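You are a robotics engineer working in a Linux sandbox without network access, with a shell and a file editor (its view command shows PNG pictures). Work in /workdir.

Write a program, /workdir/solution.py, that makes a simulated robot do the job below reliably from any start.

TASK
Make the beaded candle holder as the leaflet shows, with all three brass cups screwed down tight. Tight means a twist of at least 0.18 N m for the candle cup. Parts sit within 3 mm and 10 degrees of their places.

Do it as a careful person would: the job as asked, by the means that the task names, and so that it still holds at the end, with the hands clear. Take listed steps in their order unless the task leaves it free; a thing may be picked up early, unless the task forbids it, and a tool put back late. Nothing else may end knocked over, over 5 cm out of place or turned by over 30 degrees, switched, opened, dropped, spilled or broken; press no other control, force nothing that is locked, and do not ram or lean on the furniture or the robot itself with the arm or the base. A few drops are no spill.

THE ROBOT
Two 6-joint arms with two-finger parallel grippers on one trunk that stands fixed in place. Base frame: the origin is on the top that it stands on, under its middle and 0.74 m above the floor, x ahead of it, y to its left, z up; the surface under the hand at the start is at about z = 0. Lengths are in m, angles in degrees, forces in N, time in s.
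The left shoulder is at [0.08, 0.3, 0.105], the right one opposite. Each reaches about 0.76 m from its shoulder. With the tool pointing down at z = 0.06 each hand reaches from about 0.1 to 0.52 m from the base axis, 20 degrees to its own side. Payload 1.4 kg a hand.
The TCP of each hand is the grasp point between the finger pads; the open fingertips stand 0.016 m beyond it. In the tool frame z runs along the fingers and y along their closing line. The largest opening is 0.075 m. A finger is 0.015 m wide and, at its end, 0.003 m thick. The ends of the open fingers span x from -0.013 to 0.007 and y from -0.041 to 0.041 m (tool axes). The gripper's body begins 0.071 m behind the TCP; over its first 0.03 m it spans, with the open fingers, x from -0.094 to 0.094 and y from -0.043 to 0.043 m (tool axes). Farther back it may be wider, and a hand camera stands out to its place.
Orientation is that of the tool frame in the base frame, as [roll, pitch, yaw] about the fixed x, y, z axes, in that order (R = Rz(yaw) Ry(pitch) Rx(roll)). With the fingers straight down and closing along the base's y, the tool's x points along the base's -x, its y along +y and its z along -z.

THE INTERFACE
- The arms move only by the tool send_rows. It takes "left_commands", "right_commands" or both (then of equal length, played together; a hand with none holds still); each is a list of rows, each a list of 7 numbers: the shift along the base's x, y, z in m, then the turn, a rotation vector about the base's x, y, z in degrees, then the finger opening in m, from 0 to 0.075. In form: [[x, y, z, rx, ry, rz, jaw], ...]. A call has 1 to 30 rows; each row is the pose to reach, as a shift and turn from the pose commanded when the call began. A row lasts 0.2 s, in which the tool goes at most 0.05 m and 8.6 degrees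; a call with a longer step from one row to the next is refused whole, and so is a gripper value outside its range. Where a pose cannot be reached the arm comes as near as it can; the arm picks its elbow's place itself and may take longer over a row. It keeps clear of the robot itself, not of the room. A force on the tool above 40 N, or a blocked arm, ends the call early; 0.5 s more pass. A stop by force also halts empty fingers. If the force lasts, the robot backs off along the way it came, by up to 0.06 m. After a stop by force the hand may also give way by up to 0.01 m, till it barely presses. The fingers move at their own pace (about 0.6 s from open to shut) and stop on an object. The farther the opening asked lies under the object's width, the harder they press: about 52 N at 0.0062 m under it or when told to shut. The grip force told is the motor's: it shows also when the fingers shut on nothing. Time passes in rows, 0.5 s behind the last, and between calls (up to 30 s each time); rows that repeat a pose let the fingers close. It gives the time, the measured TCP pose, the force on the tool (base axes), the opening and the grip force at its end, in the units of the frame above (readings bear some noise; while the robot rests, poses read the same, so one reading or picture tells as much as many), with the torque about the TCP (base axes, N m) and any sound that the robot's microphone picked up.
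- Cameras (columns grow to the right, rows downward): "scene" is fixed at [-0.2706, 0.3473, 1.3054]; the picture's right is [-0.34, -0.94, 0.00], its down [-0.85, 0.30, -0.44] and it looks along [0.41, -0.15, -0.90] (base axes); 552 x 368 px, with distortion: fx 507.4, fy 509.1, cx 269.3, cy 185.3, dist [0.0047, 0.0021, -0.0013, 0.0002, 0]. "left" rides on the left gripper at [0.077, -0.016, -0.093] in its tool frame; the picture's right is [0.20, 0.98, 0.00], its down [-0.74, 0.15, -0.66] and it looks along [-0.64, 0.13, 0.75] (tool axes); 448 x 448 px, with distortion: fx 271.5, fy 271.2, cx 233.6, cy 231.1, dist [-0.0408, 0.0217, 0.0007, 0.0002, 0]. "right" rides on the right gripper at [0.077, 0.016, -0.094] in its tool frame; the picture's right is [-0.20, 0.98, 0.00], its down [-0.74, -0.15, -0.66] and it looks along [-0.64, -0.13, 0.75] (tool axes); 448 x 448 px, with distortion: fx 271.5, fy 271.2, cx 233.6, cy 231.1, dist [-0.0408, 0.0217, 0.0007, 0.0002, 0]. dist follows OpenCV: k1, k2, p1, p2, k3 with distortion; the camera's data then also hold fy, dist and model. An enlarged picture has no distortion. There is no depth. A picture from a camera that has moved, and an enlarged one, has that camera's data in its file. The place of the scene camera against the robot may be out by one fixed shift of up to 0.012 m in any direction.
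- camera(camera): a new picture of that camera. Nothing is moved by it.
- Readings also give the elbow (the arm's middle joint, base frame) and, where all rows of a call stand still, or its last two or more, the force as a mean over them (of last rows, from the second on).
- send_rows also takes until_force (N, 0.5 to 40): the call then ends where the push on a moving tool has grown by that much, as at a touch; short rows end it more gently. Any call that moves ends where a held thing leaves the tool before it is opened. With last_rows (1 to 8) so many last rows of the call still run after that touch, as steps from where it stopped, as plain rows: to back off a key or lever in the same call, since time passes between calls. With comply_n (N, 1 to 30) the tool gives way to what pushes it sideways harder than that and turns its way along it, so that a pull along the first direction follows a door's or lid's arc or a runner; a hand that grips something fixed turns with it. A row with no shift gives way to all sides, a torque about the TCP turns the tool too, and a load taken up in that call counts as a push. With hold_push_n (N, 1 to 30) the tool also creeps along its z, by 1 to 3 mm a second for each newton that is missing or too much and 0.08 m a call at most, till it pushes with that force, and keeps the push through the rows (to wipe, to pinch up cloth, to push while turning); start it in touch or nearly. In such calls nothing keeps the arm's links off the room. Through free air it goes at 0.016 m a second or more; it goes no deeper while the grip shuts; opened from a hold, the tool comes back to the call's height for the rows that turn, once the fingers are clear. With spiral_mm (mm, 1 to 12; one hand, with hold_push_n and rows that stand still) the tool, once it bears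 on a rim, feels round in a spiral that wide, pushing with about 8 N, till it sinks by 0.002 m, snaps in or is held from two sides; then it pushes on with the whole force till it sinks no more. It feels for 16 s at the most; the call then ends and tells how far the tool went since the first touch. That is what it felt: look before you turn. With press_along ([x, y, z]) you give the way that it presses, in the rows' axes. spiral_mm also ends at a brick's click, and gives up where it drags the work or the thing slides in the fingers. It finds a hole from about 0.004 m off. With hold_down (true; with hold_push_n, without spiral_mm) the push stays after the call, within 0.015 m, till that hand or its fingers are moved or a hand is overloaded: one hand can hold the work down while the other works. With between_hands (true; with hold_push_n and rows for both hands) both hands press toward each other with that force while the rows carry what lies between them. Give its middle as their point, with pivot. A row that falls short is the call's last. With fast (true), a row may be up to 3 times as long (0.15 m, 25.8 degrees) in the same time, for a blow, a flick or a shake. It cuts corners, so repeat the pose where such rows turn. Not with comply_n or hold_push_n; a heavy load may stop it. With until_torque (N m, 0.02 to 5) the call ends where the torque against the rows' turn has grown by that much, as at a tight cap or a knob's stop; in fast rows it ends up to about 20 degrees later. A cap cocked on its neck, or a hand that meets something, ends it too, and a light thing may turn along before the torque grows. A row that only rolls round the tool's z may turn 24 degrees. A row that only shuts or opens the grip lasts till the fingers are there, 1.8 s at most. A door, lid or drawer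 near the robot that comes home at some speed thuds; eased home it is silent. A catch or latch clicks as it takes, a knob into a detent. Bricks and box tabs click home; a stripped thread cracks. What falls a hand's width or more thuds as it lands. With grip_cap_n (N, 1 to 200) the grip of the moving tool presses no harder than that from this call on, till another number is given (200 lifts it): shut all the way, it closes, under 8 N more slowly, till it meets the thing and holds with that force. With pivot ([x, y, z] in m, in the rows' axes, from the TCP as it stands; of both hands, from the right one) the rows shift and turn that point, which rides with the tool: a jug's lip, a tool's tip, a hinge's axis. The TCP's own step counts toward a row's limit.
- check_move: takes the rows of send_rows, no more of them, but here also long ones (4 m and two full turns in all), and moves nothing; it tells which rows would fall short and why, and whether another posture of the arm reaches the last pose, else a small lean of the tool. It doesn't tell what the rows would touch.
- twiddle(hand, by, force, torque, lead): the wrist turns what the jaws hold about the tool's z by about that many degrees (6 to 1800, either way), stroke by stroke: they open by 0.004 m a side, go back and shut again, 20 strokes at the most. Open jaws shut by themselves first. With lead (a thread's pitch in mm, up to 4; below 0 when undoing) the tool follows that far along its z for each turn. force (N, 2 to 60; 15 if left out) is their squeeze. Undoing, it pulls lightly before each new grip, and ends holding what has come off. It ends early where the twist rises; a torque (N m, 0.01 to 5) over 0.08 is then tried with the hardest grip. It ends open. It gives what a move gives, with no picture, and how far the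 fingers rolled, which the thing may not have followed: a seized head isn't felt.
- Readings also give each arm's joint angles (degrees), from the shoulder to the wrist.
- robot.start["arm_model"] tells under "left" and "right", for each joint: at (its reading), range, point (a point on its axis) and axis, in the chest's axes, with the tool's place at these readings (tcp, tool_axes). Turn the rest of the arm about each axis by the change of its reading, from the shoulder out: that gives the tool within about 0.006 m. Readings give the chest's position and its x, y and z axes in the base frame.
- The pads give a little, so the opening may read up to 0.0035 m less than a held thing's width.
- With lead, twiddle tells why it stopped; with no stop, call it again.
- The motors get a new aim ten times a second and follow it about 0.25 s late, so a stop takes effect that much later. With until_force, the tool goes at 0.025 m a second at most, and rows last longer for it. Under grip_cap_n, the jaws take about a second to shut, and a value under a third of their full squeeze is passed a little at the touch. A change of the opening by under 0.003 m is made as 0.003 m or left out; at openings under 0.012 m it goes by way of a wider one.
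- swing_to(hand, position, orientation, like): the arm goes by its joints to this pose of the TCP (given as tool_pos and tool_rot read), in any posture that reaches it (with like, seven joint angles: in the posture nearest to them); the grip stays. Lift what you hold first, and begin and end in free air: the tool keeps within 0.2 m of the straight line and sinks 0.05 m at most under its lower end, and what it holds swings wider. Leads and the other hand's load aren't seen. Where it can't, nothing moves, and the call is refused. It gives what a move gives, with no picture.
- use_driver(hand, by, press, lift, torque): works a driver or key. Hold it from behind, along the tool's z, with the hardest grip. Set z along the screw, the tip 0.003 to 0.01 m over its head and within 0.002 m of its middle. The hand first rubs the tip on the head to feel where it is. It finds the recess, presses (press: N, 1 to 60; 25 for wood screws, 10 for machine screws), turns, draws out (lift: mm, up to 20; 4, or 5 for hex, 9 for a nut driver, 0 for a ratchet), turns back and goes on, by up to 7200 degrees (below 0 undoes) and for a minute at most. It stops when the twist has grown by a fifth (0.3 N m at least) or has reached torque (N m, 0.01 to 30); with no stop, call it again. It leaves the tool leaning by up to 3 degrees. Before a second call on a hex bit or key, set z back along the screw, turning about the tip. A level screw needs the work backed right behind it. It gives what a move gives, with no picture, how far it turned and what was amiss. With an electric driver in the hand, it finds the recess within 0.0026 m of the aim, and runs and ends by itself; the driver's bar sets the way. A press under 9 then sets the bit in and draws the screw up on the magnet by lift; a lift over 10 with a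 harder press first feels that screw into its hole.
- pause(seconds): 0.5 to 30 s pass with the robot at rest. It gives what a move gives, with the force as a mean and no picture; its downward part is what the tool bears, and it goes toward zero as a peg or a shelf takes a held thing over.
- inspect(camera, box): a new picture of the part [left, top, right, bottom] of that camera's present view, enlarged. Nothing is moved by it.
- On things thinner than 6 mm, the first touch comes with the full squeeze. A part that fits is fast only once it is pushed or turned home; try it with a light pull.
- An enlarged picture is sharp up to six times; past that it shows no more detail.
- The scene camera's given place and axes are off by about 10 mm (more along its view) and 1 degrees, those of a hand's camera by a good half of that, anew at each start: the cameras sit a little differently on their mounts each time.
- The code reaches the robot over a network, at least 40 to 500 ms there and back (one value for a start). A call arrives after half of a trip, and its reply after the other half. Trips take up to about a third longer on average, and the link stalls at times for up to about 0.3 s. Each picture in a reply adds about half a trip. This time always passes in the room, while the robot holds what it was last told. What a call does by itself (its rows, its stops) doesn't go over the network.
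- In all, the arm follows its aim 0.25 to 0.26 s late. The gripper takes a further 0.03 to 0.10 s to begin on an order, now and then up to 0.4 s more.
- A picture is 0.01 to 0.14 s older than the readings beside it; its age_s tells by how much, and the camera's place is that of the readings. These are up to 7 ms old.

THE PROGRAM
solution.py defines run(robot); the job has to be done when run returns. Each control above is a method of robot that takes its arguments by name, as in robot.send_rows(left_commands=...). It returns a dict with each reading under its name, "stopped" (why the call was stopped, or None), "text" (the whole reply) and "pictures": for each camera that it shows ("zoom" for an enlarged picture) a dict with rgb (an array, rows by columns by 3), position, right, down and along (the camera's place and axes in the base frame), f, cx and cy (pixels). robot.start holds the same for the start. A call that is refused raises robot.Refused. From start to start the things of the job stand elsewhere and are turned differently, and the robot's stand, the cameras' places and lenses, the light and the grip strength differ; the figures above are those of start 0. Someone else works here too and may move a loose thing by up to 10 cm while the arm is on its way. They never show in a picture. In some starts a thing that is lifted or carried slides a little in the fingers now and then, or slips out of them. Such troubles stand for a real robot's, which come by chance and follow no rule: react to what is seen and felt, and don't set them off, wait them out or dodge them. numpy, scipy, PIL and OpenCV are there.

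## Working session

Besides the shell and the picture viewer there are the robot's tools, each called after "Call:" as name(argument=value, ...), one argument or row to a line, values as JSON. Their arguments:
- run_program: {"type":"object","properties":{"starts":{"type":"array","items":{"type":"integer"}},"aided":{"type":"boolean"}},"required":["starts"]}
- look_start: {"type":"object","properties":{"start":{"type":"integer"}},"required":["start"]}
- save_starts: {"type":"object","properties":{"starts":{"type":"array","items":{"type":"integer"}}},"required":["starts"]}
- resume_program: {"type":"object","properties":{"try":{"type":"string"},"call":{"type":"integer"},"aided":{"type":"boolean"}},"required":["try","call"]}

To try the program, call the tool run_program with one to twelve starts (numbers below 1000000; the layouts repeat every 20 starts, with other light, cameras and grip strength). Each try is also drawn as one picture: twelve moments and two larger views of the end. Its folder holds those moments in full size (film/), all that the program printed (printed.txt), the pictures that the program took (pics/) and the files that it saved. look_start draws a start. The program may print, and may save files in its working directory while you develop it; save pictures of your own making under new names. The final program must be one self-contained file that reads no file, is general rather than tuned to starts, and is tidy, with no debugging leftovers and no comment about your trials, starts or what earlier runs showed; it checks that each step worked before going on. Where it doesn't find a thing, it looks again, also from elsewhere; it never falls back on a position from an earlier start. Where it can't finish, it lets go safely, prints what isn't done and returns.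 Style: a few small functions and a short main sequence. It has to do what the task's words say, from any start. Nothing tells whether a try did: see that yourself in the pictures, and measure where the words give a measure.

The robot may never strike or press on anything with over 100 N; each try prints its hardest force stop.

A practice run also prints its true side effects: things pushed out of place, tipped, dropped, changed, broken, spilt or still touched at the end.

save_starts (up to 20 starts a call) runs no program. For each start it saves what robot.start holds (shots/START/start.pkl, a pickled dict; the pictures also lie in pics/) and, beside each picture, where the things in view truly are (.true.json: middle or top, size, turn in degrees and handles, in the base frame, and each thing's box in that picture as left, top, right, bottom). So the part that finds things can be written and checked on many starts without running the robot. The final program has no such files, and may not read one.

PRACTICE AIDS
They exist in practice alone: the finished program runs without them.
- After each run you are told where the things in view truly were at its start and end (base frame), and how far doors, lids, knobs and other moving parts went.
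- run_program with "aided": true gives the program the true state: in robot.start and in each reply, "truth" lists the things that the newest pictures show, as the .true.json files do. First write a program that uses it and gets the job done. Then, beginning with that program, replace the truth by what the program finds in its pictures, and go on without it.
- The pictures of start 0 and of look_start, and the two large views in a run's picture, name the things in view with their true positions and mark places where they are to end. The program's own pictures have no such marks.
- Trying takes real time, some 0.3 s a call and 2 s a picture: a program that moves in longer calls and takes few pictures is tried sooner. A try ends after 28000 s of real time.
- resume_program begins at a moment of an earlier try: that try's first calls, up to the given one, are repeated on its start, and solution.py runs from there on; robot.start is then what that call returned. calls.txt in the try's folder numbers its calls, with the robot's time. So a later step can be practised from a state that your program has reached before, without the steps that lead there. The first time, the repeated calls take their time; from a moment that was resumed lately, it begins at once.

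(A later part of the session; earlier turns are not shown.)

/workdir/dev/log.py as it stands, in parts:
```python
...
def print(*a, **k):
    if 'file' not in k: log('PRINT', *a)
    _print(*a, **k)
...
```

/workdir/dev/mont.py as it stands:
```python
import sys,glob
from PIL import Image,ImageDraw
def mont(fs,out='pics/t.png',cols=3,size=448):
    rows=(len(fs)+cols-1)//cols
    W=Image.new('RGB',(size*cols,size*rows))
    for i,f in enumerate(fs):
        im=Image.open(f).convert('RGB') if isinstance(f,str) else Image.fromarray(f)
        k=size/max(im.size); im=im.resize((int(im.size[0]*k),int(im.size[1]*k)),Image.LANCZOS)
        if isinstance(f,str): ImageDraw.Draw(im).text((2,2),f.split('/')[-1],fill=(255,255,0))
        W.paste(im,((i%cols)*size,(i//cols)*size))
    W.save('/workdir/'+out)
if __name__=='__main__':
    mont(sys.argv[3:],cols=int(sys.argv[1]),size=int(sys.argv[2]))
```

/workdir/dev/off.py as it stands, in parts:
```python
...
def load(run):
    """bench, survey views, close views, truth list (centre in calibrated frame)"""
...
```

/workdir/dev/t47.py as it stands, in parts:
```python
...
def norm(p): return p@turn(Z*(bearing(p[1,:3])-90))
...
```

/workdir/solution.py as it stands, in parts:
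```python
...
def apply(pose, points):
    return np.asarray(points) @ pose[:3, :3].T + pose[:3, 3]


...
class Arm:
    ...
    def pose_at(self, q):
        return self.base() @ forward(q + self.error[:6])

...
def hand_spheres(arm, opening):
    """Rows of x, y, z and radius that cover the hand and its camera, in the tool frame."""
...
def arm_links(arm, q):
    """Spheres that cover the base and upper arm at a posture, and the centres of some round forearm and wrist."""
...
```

```bash
cd /workdir; cp dev/final_v3.py /tmp/final_v3.py; head -12 dev/fast.py; grep -l -i "class Mock\|class Fake\|class Sim" dev/*.py; python - <<'E'
import pickle
s=pickle.load(open('shots/0/start.pkl','rb'))
for h in ('left','right'):
    m=s['arm_model'][h]
    J=m['joints'] if 'joints' in m else m
    try: print([j['range'] for j in J])
    except Exception as e: print(m)
L=open('runs/040_start145/calls.txt').read().split('\n')
cams=[int(l.split()[0]) for l in L if l.endswith('camera')]
runs=[];a=cams[0];n=1
for p,q in zip(cams,cams[1:]+[9999]):
    if q-p<=4: n+=1
    else:
        if n>8: runs.append((a,p))
        a=q;n=1
print(runs)
for a,p in runs[2::2]: print(' | '.join(L[a-14:a]))
E
```

```text
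_screw, _find, _run2 = screw_down, find_on_rod, run
def screw_down(bench, arm, rod, site):
    if rod == _T['rod']: return _screw(bench, arm, rod, site)
    s = Strokes(bench, arm, rod, site); log('  range', s.first - s.last); s.stroke()
def find_on_rod(bench, kind, rod):
    t = _find(bench, kind, rod)
    return t and (*t[:3], t[3] - 0.004 * (kind is CUP and rod != _T['rod']))
def run(robot):
    _T['rod'] = int(robot.start['pictures']['scene']['rgb'].sum()) % 3
    _run2(robot)
{'at': [0.37, 25.23, 0.0, 75.23, 80.53, 89.77, 0.34], 'range': [[-148.0, 173.0], [-88.0, 118.0], [0.0, 0.0], [2.0, 175.0], [-88.0, 88.0], [2.0, 178.0], [-118.0, 118.0]], 'point': [[0.06, 0.3, -0.0409], [0.08, 0.2998, 0.0], [0.08, 0.2998, 0.0], [0.1925, 0.2991, 0.2388], [0.4444, 0.2975, 0.2534], [0.4826, 0.2973, 0.1787], [0.4425, 0.2974, 0.1441]], 'axis': [[0.0, 0.0, -1.0], [0.0065, 1.0, 0.0], [0.0, 0.0, 0.0], [0.0065, 1.0, 0.0], [0.0065, 1.0, 0.0], [0.9998, -0.0065, -0.0173], [0.0173, 0.004, 0.9998]], 'slides': [False, False, False, False, False, False, False], 'tcp': [0.3962, 0.2969, 0.0139], 'tool_axes': [[-0.9999, 0.0006, 0.0173], [0.0005, 1.0, -0.004], [-0.0173, -0.004, -0.9998]]}
{'at': [11.92, 25.24, 0.0, 74.07, 81.9, 89.75, 11.86], 'range': [[-148.0, 173.0], [-88.0, 118.0], [0.0, 0.0], [2.0, 175.0], [-88.0, 88.0], [2.0, 178.0], [-118.0, 118.0]], 'point': [[0.06, -0.3, -0.0409], [0.0796, -0.2958, 0.0], [0.0796, -0.2958, 0.0], [0.1897, -0.2726, 0.2388], [0.4358, -0.2207, 0.2584], [0.4729, -0.2129, 0.1836], [0.4335, -0.221, 0.1491]], 'axis': [[0.0, 0.0, 1.0], [-0.2065, 0.9784, 0.0], [0.0, 0.0, 0.0], [-0.2065, 0.9784, 0.0], [-0.2065, 0.9784, 0.0], [-0.9782, -0.2065, 0.0212], [-0.0216, 0.0, -0.9998]], 'slides': [False, False, False, False, False, False, False], 'tcp': [0.3867, -0.2211, 0.0191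], 'tool_axes': [[-0.9998, -0.001, 0.0216], [-0.001, 1.0, 0.0], [-0.0216, 0.0, -0.9998]]}
[(6, 22), (30, 49), (247, 299), (417, 469), (498, 550)]
234 378.0 s send_rows | 235 379.9 s send_rows | 236 382.3 s send_rows | 237 382.5 s camera | 238 382.9 s inspect | 239 385.2 s send_rows | 240 390.3 s send_rows | 241 390.5 s inspect | 242 392.3 s send_rows | 243 394.2 s send_rows | 244 397.5 s send_rows | 245 398.8 s send_rows | 246 400.7 s send_rows | 247 400.8 s camera
485 798.0 s send_rows | 486 799.0 s send_rows | 487 799.9 s send_rows | 488 804.2 s send_rows | 489 806.3 s send_rows | 490 807.4 s send_rows | 491 809.3 s send_rows | 492 810.4 s send_rows | 493 812.0 s send_rows | 494 814.1 s send_rows | 495 818.8 s send_rows | 496 820.1 s send_rows | 497 821.8 s send_rows | 498 822.0 s camera
```

```bash
cd /workdir; cat src/40_survey.py
```

```text
# ---------------------------------------------------------------- looking round

# Swing, reach, height and lean of the hand for pictures that cover the table; the last shows a plain stretch.
LOOKOUTS = {"left": [(swing, 0.2, 0.24, 21) for swing in (45, 10, -25, -55)]
            + [(swing, 0.15, 0.165, 3) for swing in (-70, -35, 0, 35, 70)],
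            "right": [(swing, 0.2, 0.24, 21) for swing in (10, 40, 65)]
            + [(swing, 0.15, 0.165, 3) for swing in (70, 40, 10)]}
SITE_SPREAD = np.array([0.004, 0.004, 0.003, 0.5, 0.5, 1.5])


def sweep(arm, posture):
    """Moves between postures that are above everything on the table."""
    arm.go(arm.arc(arm.joints(), posture))


def look_from(arm, postures):
    views = []
    for posture in postures:
        sweep(arm, posture)
        views.append(arm.look())
    return views


def lookouts(arm, spread):
    return [polar(swing * spread, *rest) for swing, *rest in LOOKOUTS[arm.hand]]


def rise(arm):
    """Lifts the hand straight off the table, then draws it in."""
    out = arm.pose()[:3, 3] - arm.base()[:3, 3]
    arm.glide(arm.pose_at(polar(bearing(out), np.clip(np.hypot(*out[:2]) - 0.01, 0.2, 0.38), 0.2, 22)))
    sweep(arm, np.append(bearing(out), REST[arm.hand][1:]))


def postures_facing(arm, spot):
    """Varied postures from which the hand's camera sees a spot on the table."""
    out = spot - SHOULDER[arm.hand]
    for swing, back, height, twist in ((0, 0.09, 0.21, 0), (-32, 0.05, 0.22, 0), (32, 0.05, 0.22, 0),
                                       (15, 0.14, 0.19, -20), (-15, 0.14, 0.19, 20), (0, 0.03, 0.24, 15)):
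        reach = np.clip(np.hypot(*out[:2]) - back, 0.17, 0.36)
        place = apply(arm.base() @ turn(Z * np.clip(bearing(out) + swing, -62, 62)), [reach, 0, height])
        heading = bearing(spot - place + unit(out) * 0.1) + twist
        for lean in range(8, 45, 3):
            q = arm.joints_for(shift(place) @ attitude(heading, lean))
            if joint_room(q) > 2 and abs(q[0]) < 68 and SIDE[arm.hand] * place[1] > -0.12:
                yield q
                break


def list_parts(bench, views):
    """Notes the loose parts: of each kind, as many of the clearest patches as are not on the rods yet."""
    bench.loose, wanted = [], [kind for kind, _ in ORDER]
    for kind in sum(bench.stacks, []):
        wanted.remove(kind)
    for clearness, kind, place in spot_parts(bench, views):
        if kind in wanted and clearness > 0.2:
            wanted.remove(kind)
            bench.loose.append(Part(kind, shift(place + Z * kind.height / 2)))


def survey(bench):
    """Looks all over the table with both hands, calibrates them and notes where everything is."""
    views, tips, foot, spread = [], [], None, next(bench.lookouts)
    for arm in bench.arms:
        arm.error = np.zeros(17)
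        rise(arm)
    for arm in bench.arms:
        views += look_from(arm, lookouts(arm, spread))
        tips += fingertip_marks(arm)
        foot = spot_foot(views) if foot is None else foot
        if foot is None:
            raise Trouble("the foot is not to be seen")
        views += look_from(arm, postures_facing(arm, np.array([*foot[:2], FOOT_TOP])))
        sweep(arm, REST[arm.hand])
    bench.foot, bench.board, count, misfit = calibrate(bench.arms, views, tips, foot)
    log("calibrated", len(views), len(tips), count, misfit)
    if count < 1500 or misfit > 0.8:
        raise Trouble("the pictures of the foot do not agree")
    bench.leaflet = spot_leaflet(bench, views)
    list_parts(bench, views)


def site_marks(bench, sight, pose, reach):
    """Finds, within a reach in pixels, the rods, the parts on them and what these leave to be seen of the foot."""
    view, mask = sight.view, sight.view.open_sight()
    found = [rod_marks(view, pose, reach, [bench.stack_top(rod) for rod in range(len(RODS))])]
    for part in sorted(bench.stacked(), key=lambda part: gap(pose @ part.pose, view.camera())):
        if abs(view.project(apply(pose, part.pose[:3, 3])) - view.middle).max() < view.middle.max() * 1.1:
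            seen = inverse(view.tool()) @ pose @ part.pose
            found.append(sight.marks(part.kind, seen, 0.6 * reach / sight.scale(seen)).within(mask))
            found[-1].points = apply(part.pose, found[-1].points)
            cover(view, mask, apply(pose @ part.pose, part.kind.points * 1.15))
    return found + [foot_marks(view, pose, reach).within(mask)]


def fit_site(bench, views, rod):
    """The foot's pose as it appears to one hand near a rod."""
    def moved(values):
        return bench.foot @ shift(middle + values[:3]) @ turn(values[3:]) @ shift(-middle)

    def misfit(values):
        pose, cameras = moved(values), {view: view.camera() for view in views}
        return np.concatenate([found.misfit(pose, cameras[found.view]) for found in marks])

    values, middle, sights = np.zeros(6), RODS[rod] * [1, 1, 0.5], [Sight(view) for view in views]
    for tolerance, reach in ((8, 14), (4, 7), (2, 3), (1.5, 2.5)):
        marks = [found for sight in sights for found in site_marks(bench, sight, moved(values), reach)]
        values = robust_fit(misfit, np.zeros(6), SITE_SPREAD, tolerance, begin=values, steps=3)
    log("  site", values[:3] * 1e3, values[3:], len(misfit(values)), (abs(misfit(values)) < 0.7).sum(), np.median(abs(misfit(values))), site=(marks, moved(values)))
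    if (abs(misfit(values)) < 0.7).sum() < 25 * len(views):
        raise Trouble("the foot is not where it was")
    return moved(values)


def look_round(bench):
    """Looks all over the table again and notes where the foot is now. Returns the pictures."""
    views, facing, spread = [], [], next(bench.lookouts)
    for arm in bench.arms:
        travel(bench, arm, arm.rest())
        views += look_from(arm, lookouts(arm, spread))
        facing += look_from(arm, list(postures_facing(arm, bench.foot[:3, 3] + Z * FOOT_TOP))[:3])
        sweep(arm, REST[arm.hand])
    place = spot_foot(views + facing, bearing(bench.foot[:3, 0]) + np.arange(-24, 25, 3))
    if place is None:
        raise Trouble("the foot is not to be seen")
    log("  foot", bench.foot[:3, 3] * 1e3, bearing(bench.foot[:3, 0]), place * [1e3, 1e3, 1])
    bench.foot = level_pose(place)
    site = fit_site(bench, facing, MIDDLE)
    bench.foot = level_pose([*site[:2, 3], bearing(site[:3, 0])])
    log("  foot", bench.foot[:3, 3] * 1e3, bearing(bench.foot[:3, 0]))
    return views + facing
```

```bash
cd /workdir; sed -n '392,417p;470,498p' runs/040_start145/calls.txt | sed 's/send_rows/r/; s/ s / /' | tr '\n' ';'; ls runs/040_start145/pics | grep png | awk -F_ '$1>=435 && $1<=560' | sed 's/.png//' | tr '\n' ' '
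```

```text
392 627.8 r;393 628.9 r;394 629.9 r;395 632.2 r;396 632.4 inspect;397 636.7 r;398 638.4 r;399 641.0 r;400 643.0 r;401 644.5 r;402 644.6 camera;403 645.0 inspect;404 647.5 r;405 650.2 r;406 650.4 inspect;407 653.0 r;408 657.9 r;409 663.1 r;410 665.4 r;411 666.5 r;412 667.6 r;413 672.7 r;414 675.2 r;415 676.4 r;416 678.3 r;417 678.5 camera;470 763.7 inspect;471 766.2 r;472 769.7 r;473 769.8 inspect;474 772.2 r;475 777.1 r;476 782.3 r;477 786.1 r;478 786.3 inspect;479 788.3 r;480 790.0 r;481 791.5 r;482 793.6 r;483 795.5 r;484 795.6 inspect;485 798.0 r;486 799.0 r;487 799.9 r;488 804.2 r;489 806.3 r;490 807.4 r;491 809.3 r;492 810.4 r;493 812.0 r;494 814.1 r;495 818.8 r;496 820.1 r;497 821.8 r;498 822.0 camera;435_zoom 441_zoom 448_left 449_zoom 452_zoom 464_left 466_left 468_left 470_left 472_left 474_left 476_left 478_left 480_left 482_left 484_left 486_left 491_right 493_right 495_right 497_right 499_right 501_right 503_right 505_right 507_right 512_left 513_zoom 515_left 516_zoom 518_left 519_zoom 522_zoom 527_zoom 534_zoom 548_left 550_left 552_left 554_left 556_left 558_left 560_left 
```

Call:
resume_program(
  try="040_start145",
  call=410,
)

```text
start 145: the program ran to its end; ended at 665 s after 0 calls; force stops 0; side effects: none; picture: runs/042_start145/film.png
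truly, at the start (base frame, m): large bead middle [0.405, -0.046, 0.029], turned -61.0 degrees; small bead middle [0.254, 0.084, 0.023], turned 144.0 degrees; large bead middle [0.176, 0.317, 0.017], turned 155.0 degrees; disc bead middle [0.375, -0.168, 0.02], turned 120.0 degrees; round bead middle [0.44, 0.493, 0.013], turned -70.0 degrees; large bead middle [0.193, -0.071, 0.017], turned 99.0 degrees; round bead middle [0.457, -0.164, 0.025], turned -79.0 degrees; disc bead middle [0.438, 0.258, 0.02], turned -107.0 degrees; faceted bead middle [0.212, 0.138, 0.015], turned -31.0 degrees; small bead middle [0.439, -0.229, 0.011], turned 54.0 degrees; candle cup middle [0.29, 0.323, 0.03], turned 53.0 degrees; candle cup middle [0.182, 0.387, 0.018], turned -115.0 degrees; slate foot middle [0.355, 0.135, 0.086], turned -90.0 degrees; candle board middle [0.355, 0.135, 0.006], turned -90.0 degrees; candle holder leaflet middle [0.615, 0.167, 0.133], turned -90.0 degrees; polish bottle middle [0.245, -0.51, 0.041], turned -90.0 degrees
truly, at the end (base frame, m): large bead middle [0.356, 0.225, 0.049], turned -36.0 degrees; small bead middle [0.354, 0.225, 0.076], turned -178.0 degrees; large bead middle [0.355, 0.045, 0.049], turned 154.0 degrees; disc bead middle [0.355, 0.134, 0.073], turned 149.0 degrees; round bead middle [0.354, 0.135, 0.094], turned -138.0 degrees; large bead middle [0.355, 0.136, 0.049], turned 142.0 degrees; round bead middle [0.355, 0.046, 0.078], turned -60.0 degrees; disc bead middle [0.354, 0.045, 0.099], turned -55.0 degrees; faceted bead middle [0.212, 0.138, 0.015], turned -31.0 degrees; small bead middle [0.439, -0.229, 0.011], turned 54.0 degrees; candle cup middle [0.29, 0.323, 0.03], turned 53.0 degrees; candle cup middle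 [0.182, 0.387, 0.018], turned -115.0 degrees; candle cup middle [0.27, -0.112, 0.03], turned -77.0 degrees; slate foot middle [0.355, 0.135, 0.086], turned -90.0 degrees; candle board middle [0.355, 0.135, 0.006], turned -90.0 degrees; candle holder leaflet middle [0.615, 0.167, 0.133], turned -90.0 degrees
time_s: 665.4
left_tool_pos: [0.1605, 0.4735, 0.24]
left_tool_rot: [-180.0, 22.3, -120.0]
left_wrist_force: [1.1, -0.7, -2.5]
left_moment: [0.02, 0.0, 0.05]
left_opening: 0.0456
left_grasp_force: 0.0
left_joint angles: [-59.8, -19.6, 0.0, 93.6, 83.8, 90.0, 0.1]
left_elbow: [0.026, 0.2409, 0.3539]
right_tool_pos: [0.1938, 0.1665, 0.2326]
right_tool_rot: [-154.4, -8.2, -10.2]
right_wrist_force: [-0.8, -0.4, 0.1]
right_moment: [-0.04, 0.04, -0.03]
right_opening: 0.0456
right_grasp_force: 0.0
right_joint angles: [82.0, 29.7, 0.0, 48.8, 75.8, 98.4, -91.6]
right_elbow: [0.0809, -0.1499, 0.3341]
right hand out of reach, approached as far as the arm can: row 8 (row 8: the arm would meet the other arm; short by 0.006 m and 1.0 degrees)
right joints allow a turn about the tool's z of: [0.0, -20.0]
chest position: [0.0001, 0.0001, 0.1049]
chest axes: [[1.0, 0.0, 0.0], [0.0, 1.0, 0.0], [0.0, 0.0, 1.0]]
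[ 5.99081613e+01 -1.96631261e+01  9.36319423e+01  8.37312096e+01
  3.48487429e-02 -8.49700567e-02]
```

Call:
resume_program(
  try="040_start145",
  call=485,
)

```text
start 145: the program ran to its end; ended at 798 s after 0 calls; force stops 0; side effects: candle bead is still touched; picture: runs/043_start145/film.png
truly, at the start (base frame, m): large bead middle [0.405, -0.046, 0.029], turned -61.0 degrees; small bead middle [0.254, 0.084, 0.023], turned 144.0 degrees; large bead middle [0.176, 0.317, 0.017], turned 155.0 degrees; disc bead middle [0.375, -0.168, 0.02], turned 120.0 degrees; round bead middle [0.44, 0.493, 0.013], turned -70.0 degrees; large bead middle [0.193, -0.071, 0.017], turned 99.0 degrees; round bead middle [0.457, -0.164, 0.025], turned -79.0 degrees; disc bead middle [0.438, 0.258, 0.02], turned -107.0 degrees; faceted bead middle [0.212, 0.138, 0.015], turned -31.0 degrees; small bead middle [0.439, -0.229, 0.011], turned 54.0 degrees; candle cup middle [0.29, 0.323, 0.03], turned 53.0 degrees; candle cup middle [0.182, 0.387, 0.018], turned -115.0 degrees; slate foot middle [0.355, 0.135, 0.086], turned -90.0 degrees; candle board middle [0.355, 0.135, 0.006], turned -90.0 degrees; candle holder leaflet middle [0.615, 0.167, 0.133], turned -90.0 degrees; polish bottle middle [0.245, -0.51, 0.041], turned -90.0 degrees
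truly, at the end (base frame, m): large bead middle [0.356, 0.225, 0.049], turned -36.0 degrees; small bead middle [0.354, 0.225, 0.076], turned -178.0 degrees; large bead middle [0.355, 0.045, 0.049], turned 154.0 degrees; disc bead middle [0.355, 0.134, 0.073], turned 149.0 degrees; round bead middle [0.354, 0.135, 0.094], turned -138.0 degrees; large bead middle [0.355, 0.136, 0.049], turned 142.0 degrees; round bead middle [0.355, 0.046, 0.078], turned -60.0 degrees; disc bead middle [0.354, 0.045, 0.099], turned -55.0 degrees; faceted bead middle [0.202, 0.166, 0.182], turned -37.0 degrees; small bead middle [0.439, -0.229, 0.011], turned 54.0 degrees; candle cup middle [0.29, 0.323, 0.03], turned 53.0 degrees; candle cup middle [0.182, 0.387, 0.018], turned -115.0 degrees; candle cup middle [0.27, -0.112, 0.03], turned -77.0 degrees; slate foot middle [0.355, 0.135, 0.086], turned -90.0 degrees; candle board middle [0.355, 0.135, 0.006], turned -90.0 degrees; candle holder leaflet middle [0.615, 0.167, 0.133], turned -90.0 degrees
time_s: 798.0
left_tool_pos: [0.1596, 0.4731, 0.2382]
left_tool_rot: [179.5, 22.2, -120.2]
left_wrist_force: [1.1, -0.3, -2.0]
left_moment: [0.02, 0.0, 0.05]
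left_opening: 0.0456
left_grasp_force: 0.0
left_joint angles: [-59.5, -19.8, 0.0, 94.1, 83.6, 90.6, 0.3]
left_elbow: [0.025, 0.2399, 0.3529]
right_tool_pos: [0.1979, 0.1695, 0.2027]
right_tool_rot: [-157.0, -9.2, -11.5]
right_wrist_force: [-0.2, 4.5, 1.5]
right_moment: [-0.02, -0.02, -0.06]
right_opening: 0.0286
right_grasp_force: 29.6
right_joint angles: [82.1, 31.3, 0.0, 52.9, 73.1, 99.8, -90.3]
right_elbow: [0.0819, -0.1439, 0.3311]
right hand out of reach, approached as far as the arm can: row 6 (row 6: the arm would meet the other arm; short by 0.019 m and 2.0 degrees)
right joints allow a turn about the tool's z of: [0.0, -20.0]
chest position: [0.0001, 0.0001, 0.1049]
chest axes: [[1.0, 0.0, 0.0], [0.0, 1.0, 0.0], [0.0, 0.0, 1.0]]
[ 59.65184505 -19.92236068  94.23428867  83.48933612   0.55597749
  -0.13717874]
```

```bash
cd /workdir/dev; cp final_v3.py ../solution.py; cat > t53.py <<'E'
from final_v3 import *
class A(Arm):
    def __init__(s,h): s.hand=h; s.error=np.zeros(17)
L,R=A('left'),A('right')
def q(j,h): return np.array([j[0]*(-1 if h=='left' else 1),j[1],j[3],j[4],j[5]-90,-j[6]])
for jl,jr,op in (([-59.8,-19.6,0,93.6,83.8,90,.1],[82.0,29.7,0,48.8,75.8,98.4,-91.6],.0456),([-59.5,-19.8,0,94.1,83.6,90.6,.3],[82.1,31.3,0,52.9,73.1,99.8,-90.3],.0286)):
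    ql,qr=q(jl,'left'),q(jr,'right'); print(R.pose_at(qr)[:3,3].round(3))
    ul,fl=arm_links(L,ql); ur,fr=arm_links(R,qr); h=hand_spheres(R,op)
    other=np.vstack([ul,np.c_[fl,[.042]*len(fl)]])
    mine=np.vstack([np.c_[apply(R.pose_at(qr),h[:,:3]),h[:,3]],np.c_[fr,[.042]*len(fr)]])
    D=np.linalg.norm(mine[:,None,:3]-other[:,:3],axis=2)-mine[:,3:]-other[:,3]
    i,j=np.unravel_index(D.argmin(),D.shape); print(D.min().round(4),i,len(h),mine[i].round(3),j,other[j].round(3), D[len(h):].min().round(4))
E
python t53.py; sed -n 1,30p off.py | cut -c1-200; grep -n "def spot_leaflet" -A16 ../src/35_find.py
```

```text
[0.06  0.185 0.233]
0.0076 220 221 [0.067 0.221 0.304 0.   ] 17 [0.034 0.255 0.308 0.04 ] 0.0595
[0.056 0.189 0.203]
0.0108 220 221 [0.061 0.22  0.268 0.   ] 16 [0.037 0.261 0.286 0.04 ] 0.0575
"""offline helpers: exec src, rebuild views"""
import glob,pickle,sys,time,json
sys.path.insert(0,'/workdir/dev')
from mont import mont
for f in sorted(glob.glob('/workdir/src/*.py')): exec(compile(open(f).read(),f,'exec'))
def log(*a,**k): pass
np.set_printoptions(precision=4,suppress=True,linewidth=170)
def mkarm(h,err=None):
    a=Arm.__new__(Arm);a.hand=h;a.error=np.zeros(17) if err is None else err;a.load=None;return a
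def mkview(d,arms):
    v=View.__new__(View);v.__dict__.update(d);v.arm=arms[d['arm']];v.load=None;v.rgb=d['rgb'].astype('f4');return v
def dots(im,U,c=(255,0,0),k=1):
    for u in np.reshape(U,(-1,2)):
        if abs(u).max()<5e3: cv2.circle(im,(int(round(u[0]*16)),int(round(u[1]*16))),k*16,c,-1,cv2.LINE_AA,4)
def truth(s):
    L={}
    for c in('scene','left','right'):
        for t in json.load(open(f'/workdir/shots/{s%20}/pics/000_{c}.true.json'))['things']: L[t['name'],tuple(t['centre'])]=t
    return list(L.values())
def load(run):
    """bench, survey views, close views, truth list (centre in calibrated frame)"""
    f=sorted(glob.glob(f'/workdir/runs/{run}/state_*.pkl'),key=lambda f:int(f.split('_')[-1][:-4]))[0]
    d,T=pickle.load(open(f,'rb'));b=Bench.__new__(Bench);b.__dict__.update(d)
    arms={e['hand']:mkarm(e['hand'],e['error']) for e in d['arms']};b.arms=list(arms.values());b.loose=[]
    V=[mkview(x,arms) for x in pickle.load(open(f'/workdir/runs/{run}/views.pkl','rb'))]
    try: C=[mkview(x,arms) for x in pickle.load(open(f'/workdir/runs/{run}/close.pkl','rb'))]
    except FileNotFoundError: C=[]
    tf=[t for t in T if t['name']=='slate foot'][0]['centre']
    for t in T: t['p']=apply(b.foot,np.array(t['centre'])-[tf[0],tf[1],0])
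    return b,V,C,T
23:def spot_leaflet(bench, views):
24-    """Where the leaflet's white lower edge stands behind the board."""
25-    def pattern(grid):
26-        x, y = grid[..., 0], abs(grid[..., 1]) - LEAFLET_HALF
27-        strip = (x > 0.002) & (x < 0.02)
28-        return strip & (y < 0), (x > -0.016) & (x < -0.002) & (y < 0), strip & (y > 0.004) & (y < 0.04)
29-
30-    white = from_above(views, 0.004, lambda view: np.clip(colour_code(view)[..., 2] / 0.2 - 0.5, -1, 1))
31-    behind = apply(bench.board, X * 0.17)
32-    score, place = best_place(white, pattern, range(-6, 7, 2), behind, 0.12)
33-    return level_pose(place if score > 0.3 else [*behind[:2], 0])
34-
35-
36-def cover(view, mask, points):
37-    """Clears those pixels of a mask that show the convex body round some points."""
38-    ahead = points[apply(inverse(view.camera()), points)[:, 2] > 0.02]
39-    if len(ahead):
```

```bash
cd /workdir; ls; ls dev dev/src; wc -l dev/src/*.py solution.py; diff solution.py dev/final_v3.py && echo same
```

```text
__pycache__
dev
pics
runs
shots
solution.py
src
start0
dev:
build.sh
e1.py
e2.py
e3.py
e4.py
e5.py
e6.py
e7.py
e8.py
e9.py
ed.py
ends.py
fast.py
final_v1.py
final_v3.py
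kin.py
lib.py
log.py
log.txt
mont.py
off.py
r42.py
resume.txt
strip.py
sum.py
t1.py
t10.py
t11.py
t12.py
t13.py
t14.py
t15.py
t16.py
t17.py
t18.py
t19.py
t2.py
t20.py
t21.py
t22.py
t23.py
t24.py
t25.py
t26.py
t27.py
t28.py
t29.py
t3.py
t30.py
t31.py
t32.py
t33.py
t34.py
t35.py
t36.py
t37.py
t4.py
t40.py
t41.py
t42.py
t43.py
t44.py
t45.py
t46.py
t47.py
t48.py
t49.py
t5.py
t50.py
t51.py
t52.py
t53.py
t6.py
t7.py
t8.py
t9.py
wrap.py
x.py
 1697 solution.py
 1697 total
samels: cannot access 'dev/src': No such file or directory
wc: 'dev/src/*.py': No such file or directory
```

```bash
cd /workdir/dev; cat src/00*.py src/10*.py
```

```text
cat: 'src/00*.py': No such file or directory
cat: 'src/10*.py': No such file or directory
```

```bash
cd /workdir; wc -l src/*.py; cat src/00*.py src/10*.py
```

```text
  335 src/10_base.py
  227 src/20_calib.py
  202 src/25_parts.py
  142 src/30_bench.py
   65 src/35_find.py
  133 src/40_survey.py
  170 src/50_plan.py
  153 src/60_handle.py
  211 src/70_assemble.py
   80 src/80_main.py
 1718 total
"""Makes the beaded candle holder: threads ten beads onto three rods and screws on three cups.

Lengths are in m, angles in degrees. A pose is a 4 x 4 matrix.
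"""
import itertools

import cv2
import numpy as np

X, Y, Z = np.eye(3)


class Trouble(Exception):
    """A step did not work."""


# ---------------------------------------------------------------- geometry

def unit(v):
    return v / (np.linalg.norm(v, axis=-1, keepdims=True) + 1e-12)


def turn(degrees):
    """Pose that turns by a rotation vector."""
    pose = np.eye(4)
    pose[:3, :3] = cv2.Rodrigues(np.radians(np.asarray(degrees, float)))[0]
    return pose


def shift(by):
    pose = np.eye(4)
    pose[:3, 3] = by
    return pose


def rotation_vector(pose):
    return np.degrees(cv2.Rodrigues(np.ascontiguousarray(pose[:3, :3]))[0].ravel())


def apply(pose, points):
    return np.asarray(points) @ pose[:3, :3].T + pose[:3, 3]


def inverse(pose):
    return np.linalg.inv(pose)


def bearing(v):
    return np.degrees(np.arctan2(v[1], v[0]))


def angle_between(a, b):
    return np.degrees(np.arccos(np.clip(unit(a) @ unit(b), -1, 1)))


def gap(a, b):
    """Distance between the origins of two poses."""
    return np.linalg.norm(a[:3, 3] - b[:3, 3])


def beyond(points, half):
    """How far points lie outside a box about the origin."""
    return (abs(points) - half).max(-1)


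def between(a, b, share):
    """Pose part of the way from a to b."""
    pose = turn(rotation_vector(b @ inverse(a)) * share) @ a
    pose[:3, 3] = a[:3, 3] + (b[:3, 3] - a[:3, 3]) * share
    return pose


def attitude(heading, lean):
    """Fingers down, then leaning ahead by lean, the camera behind them."""
    return turn(Z * heading) @ turn(Y * (180 - lean))


# ---------------------------------------------------------------- kinematics

SHOULDER = {"left": np.array([0.06, 0.3, 0.0]), "right": np.array([0.06, -0.3, 0.0])}
LINKS = [((0.02, 0, 0.105), Y, 0), ((0, 0, 0.264), Y, -90), ((0.245, 0, 0.06), Y, -90), ((0, 0, -0.074), X, 0)]
WRIST_TO_TCP = np.array([0.044, 0, 0.1662])
JOINT_RANGE = np.array([[-140, 140], [-88, 118], [29, 175], [-88, 87], [-88, 88], [-118, 118]])


def forward(q):
    """Tool pose, from the arm's own base, for six joint angles."""
    pose = turn(Z * q[0])
    for angle, (link, axis, zero) in zip(q[1:], LINKS):
        pose = pose @ shift(link) @ turn(axis * (angle + zero))
    return pose @ turn(Y * 180) @ turn(Z * q[5]) @ shift(WRIST_TO_TCP)


def backward(pose):
    """Joint angles for a tool pose given from the arm's own base; NaN beyond its reach."""
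    wrist = apply(pose, -WRIST_TO_TCP)
    swing = bearing(wrist)
    local = turn(Z * -swing) @ pose
    side = np.degrees(np.arcsin(np.clip(local[1, 2], -1, 1)))
    lean = np.arctan2(local[0, 2], -local[2, 2])
    rest = inverse(turn(Y * -np.degrees(lean)) @ turn(X * side) @ turn(Y * 180)) @ local
    out = np.hypot(*wrist[:2]) - 0.02 - 0.074 * np.sin(lean)
    up = wrist[2] - 0.105 + 0.074 * np.cos(lean)
    a, b, c = 0.264, np.hypot(0.245, 0.06), np.hypot(out, up)
    if not 0.05 < c < a + b - 0.002:
        return np.full(6, np.nan)
    shoulder = np.degrees(np.arctan2(out, up) - np.arccos((a * a + c * c - b * b) / (2 * a * c)))
    elbow = 180 - np.degrees(np.arccos((a * a + b * b - c * c) / (2 * a * b)) - np.arctan2(0.06, 0.245))
    return np.array([swing, shoulder, elbow, 180 - shoulder - elbow - np.degrees(lean), side, bearing(rest[:2, 0])])


def polar(swing, reach, height, lean):
    """Posture by the hand's direction and distance from the arm's base."""
    return backward(turn(Z * swing) @ shift([reach, 0, height]) @ attitude(0, lean))


def joint_room(q):
    """Degrees left to the nearest joint limit."""
    room = np.minimum(q - JOINT_RANGE[:, 0], JOINT_RANGE[:, 1] - q).min()
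    return -90.0 if np.isnan(room) else room


# ---------------------------------------------------------------- pictures

class View:
    """A picture from a hand camera, with the arm's posture at that moment."""

    def __init__(self, arm, picture):
        self.arm, self.q, self.opening, self.load = arm, arm.joints(), arm.opening(), arm.load
        self.rgb = picture["rgb"].astype(np.float32)
        self.focal = np.array([picture["f"], picture.get("fy", picture["f"])])
        self.middle = np.array([picture["cx"], picture["cy"]]) - 0.5  # counted from the first pixel's middle
        self.dist = np.array(picture.get("dist", np.zeros(5)), float)
        given = shift(picture["position"])
        given[:3, :3] = np.column_stack([picture["right"], picture["down"], picture["along"]])
        self.given_mount = inverse(arm.read_pose()) @ given

    def mount(self):
        """The camera's pose on the tool."""
        return shift(self.arm.error[11:14]) @ self.given_mount @ turn(self.arm.error[14:17])

    def tool(self):
        return self.arm.pose_at(self.q)

    def camera(self):
        return self.tool() @ self.mount()

    def project(self, points, camera=None):
        """Pixels of points; those outside the lens's field land far off the picture."""
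        local = apply(inverse(self.camera() if camera is None else camera), points)
        xy = np.clip(local[..., :2] / np.maximum(local[..., 2:], 1e-4), -3, 3)
        k1, k2, p1, p2, _ = self.dist
        r2 = (xy ** 2).sum(-1, keepdims=True)
        xy = xy * (1 + k1 * r2 + k2 * r2 ** 2 + 2 * (xy @ [p2, p1])[..., None]) + r2 * [p2, p1]
        return xy * self.focal + self.middle

    def open_sight(self, margin=0.002):
        """Mask of the pixels that neither the hand nor what it holds hides."""
        mask = np.ones(self.rgb.shape[:2], np.uint8)
        for piece in hand_outline(self.opening, margin) + ([self.load.points()] if self.load else []):
            cv2.fillConvexPoly(mask, cv2.convexHull(self.project(piece, self.mount()).astype(np.int32)), 0)
        return cv2.erode(mask, np.ones((7, 7)), borderValue=0).astype(np.float32)


def sample(image, pixels):
    """Values of an image at an array of pixel positions; 0 outside."""
    shape = pixels.shape[:-1] + image.shape[2:]
    if not pixels.size:
        return np.zeros(shape)
    grid = np.float32(pixels).reshape(len(pixels), -1, 2)
    return cv2.remap(image, grid[..., 0], grid[..., 1], cv2.INTER_LINEAR).reshape(shape)


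def blur(image, sigma):
    return cv2.GaussianBlur(image, (0, 0), sigma)


def tint(view, weights):
    """A colour difference relative to the brightness."""
    rgb = blur(view.rgb, 0.8)
    return (rgb @ np.float32(weights)) / (rgb.mean(2) + 10)


GREEN, YELLOW = (-0.5, 1, -0.5), (0.7, 0.3, -1)

# Cross sections of a finger: z, least x, thickness.
FINGER = [(0.016, -0.005, 0.003), (-0.005, -0.025, 0.008), (-0.03, -0.046, 0.019), (-0.048, -0.094, 0.04),
          (-0.062, -0.098, 0.04)]
FINGER_EDGE = 0.007


def hand_outline(opening, margin):
    """Corner points of convex pieces that make up the fingers and the palm, in the tool frame."""
    pieces = [np.array(list(itertools.product((-0.098, 0.01), (-0.07, 0.07), (-0.058, -0.09))))]
    for side, pair in itertools.product((-1, 1), zip(FINGER, FINGER[1:])):
        pieces.append(np.array([(x, side * (opening / 2 + y), z + margin) for z, least, thick in pair
                                for x in (least - margin, FINGER_EDGE + margin) for y in (-margin, thick + margin)]))
    return pieces


# ---------------------------------------------------------------- an arm

WIDE = 0.075
REST = {"left": polar(60, 0.2, 0.24, 22), "right": polar(0, 0.2, 0.24, 22)}  # of an idle hand
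SWING_PLAY = 0.11  # the first joint trails its motor by this much


class Arm:
    """One arm, driven in true poses. Its error holds the joint offsets (6), the shift (3) and tilt (2)
    of its base, and the shift (3) and turn (3) of the camera on its mount."""

    def __init__(self, robot, hand):
        self.robot, self.hand, self.reply = robot, hand, robot.start
        self.error, self.swing = np.zeros(17), 0.0
        self.jaw = min(self.opening(), WIDE)
        self.load = None  # the part in the fingers, with its pose in the tool's frame
        self.wide_view = View(self, robot.start["pictures"][hand])

    def opening(self):
        return self.reply[self.hand + "_opening"]

    def force(self):
        return np.array(self.reply[self.hand + "_wrist_force"])

    def read_pose(self):
        roll, pitch, yaw = self.reply[self.hand + "_tool_rot"]
        return shift(self.reply[self.hand + "_tool_pos"]) @ turn(Z * yaw) @ turn(Y * pitch) @ turn(X * roll)

    def joints(self):
        q = backward(shift(-SHOULDER[self.hand]) @ self.read_pose())
        q[0] = self.swing = np.clip(self.swing, q[0] - SWING_PLAY, q[0] + SWING_PLAY)
        return q

    def base(self):
        return shift(SHOULDER[self.hand] + self.error[6:9]) @ turn([*self.error[9:11], 0])

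    def pose_at(self, q):
        return self.base() @ forward(q + self.error[:6])

    def joints_for(self, pose):
        return backward(inverse(self.base()) @ pose) - self.error[:6]

    def pose(self):
        return self.pose_at(self.joints())

    def look(self):
        return View(self, self.robot.camera(camera=self.hand)["pictures"][self.hand])

    def close_up(self, point, width):
        """An enlarged picture of a given width round a point in the tool's frame."""
        wide, mount = self.wide_view, self.wide_view.mount()
        size = np.clip(width * wide.focal[0] / np.linalg.norm(point - mount[:3, 3]), 75, 300)
        corner = np.clip(wide.project(point, mount) - size / 2, 0, len(wide.rgb) - size)
        box = [int(edge) for edge in (*corner, *(corner.astype(int) + int(size)))]
        return View(self, self.robot.inspect(camera=self.hand, box=box)["pictures"]["zoom"])

    def send(self, rows, **options):
        try:
            self.reply = self.robot.send_rows(**{self.hand + "_commands": np.asarray(rows).tolist()}, **options)
        except self.robot.Refused as refusal:
            raise Trouble(f"a move was refused: {refusal}")
        return self.reply["stopped"]

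    def play(self, postures, **options):
        """Goes through postures, one a row. Tells why it was stopped, if it was."""
        if min(map(joint_room, postures)) < -2:
            raise Trouble("a pose is out of reach")
        postures = [q for a, b in zip([self.joints(), *postures], postures) for q in self.arc(a, b, 0.04, 7.5)]
        origin = shift(SHOULDER[self.hand]) @ forward(self.joints())
        for first in range(0, len(postures), 22):
            poses = [shift(SHOULDER[self.hand]) @ forward(q) for q in postures[first:first + 22]]
            rows = [[*(pose - origin)[:3, 3], *rotation_vector(pose @ inverse(origin)), self.jaw] for pose in poses]
            stopped, origin = self.send(rows, **options), poses[-1]
            log(short=self.reply["text"])
            if stopped:
                return stopped
            if gap(self.read_pose(), origin) > 0.025:
                raise Trouble("the arm fell short")

    def go(self, postures):
        """Goes through postures in free air."""
        if self.play(postures + postures[-1:] * 2):
            raise Trouble("the arm was stopped on its way: " + self.reply["stopped"])

    def steps(self, start, goal, stride, swing=6):
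        a, b = self.pose_at(start), self.pose_at(goal)
        count = max(gap(a, b) / stride, np.linalg.norm(rotation_vector(b @ inverse(a))) / swing,
                    abs(goal - start).max() / swing, 1)
        return np.linspace(0, 1, int(np.ceil(count)) + 1)[1:]

    def line(self, start, pose, stride=0.015):
        """Postures along a straight line from the posture start."""
        goal = self.joints_for(pose)
        if joint_room(goal) < -5:
            return [goal]
        return [self.joints_for(between(self.pose_at(start), pose, s)) for s in self.steps(start, goal, stride)]

    def arc(self, start, goal, stride=0.025, swing=6):
        """Postures that turn all joints evenly."""
        if joint_room(goal) < -5:
            return [goal]
        return [start + (goal - start) * s for s in self.steps(start, goal, stride, swing)]

    def glide(self, pose, stride=0.015, **options):
        postures = self.line(self.joints(), pose, stride)
        return self.play(postures + postures[-1:], **options)

    def settle(self, pose, within, tries=3):
        """Takes out what friction and sag leave between the hand and a pose. The height may be 2 mm off."""
        for _ in range(tries):
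            off = (self.pose() - pose)[:3, 3]
            level = abs(off[2]) < 0.002
            if level and np.hypot(*off[:2]) < within and abs(rotation_vector(pose @ inverse(self.pose()))).max() < 0.7:
                break
            self.glide(shift(Z * off[2] * (0.7 if level else 0.3)) @ pose)

    def lower(self, pose, stride=0.002):
        """Goes slowly down to a pose, and once more where it stays a little above it."""
        for _ in range(2):
            stopped = self.glide(pose, stride, until_force=25)
            log("  lower", (self.pose() - pose)[:3, 3] * 1e3, self.force(), (stopped or "")[:60])
            if stopped or not 0.0015 < (self.pose() - pose)[2, 3] < 0.004:
                break

    def lift(self, height):
        """Raises the hand; it leans ahead where the wrist cannot bend enough."""
        poses = [shift(Z * height) @ self.pose() @ turn(Y * -lean) for lean in range(0, 31, 2)]
        self.glide(max(poses, key=lambda pose: min(joint_room(self.joints_for(pose)), 0)), 0.01)

    def set_jaw(self, jaw, force=200):
        self.jaw = jaw
        self.send([[0, 0, 0, 0, 0, 0, jaw]] * 4, grip_cap_n=force)

    def rest(self):
        return self.pose_at(REST[self.hand])cat: 'src/00*.py': No such file or directory
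```

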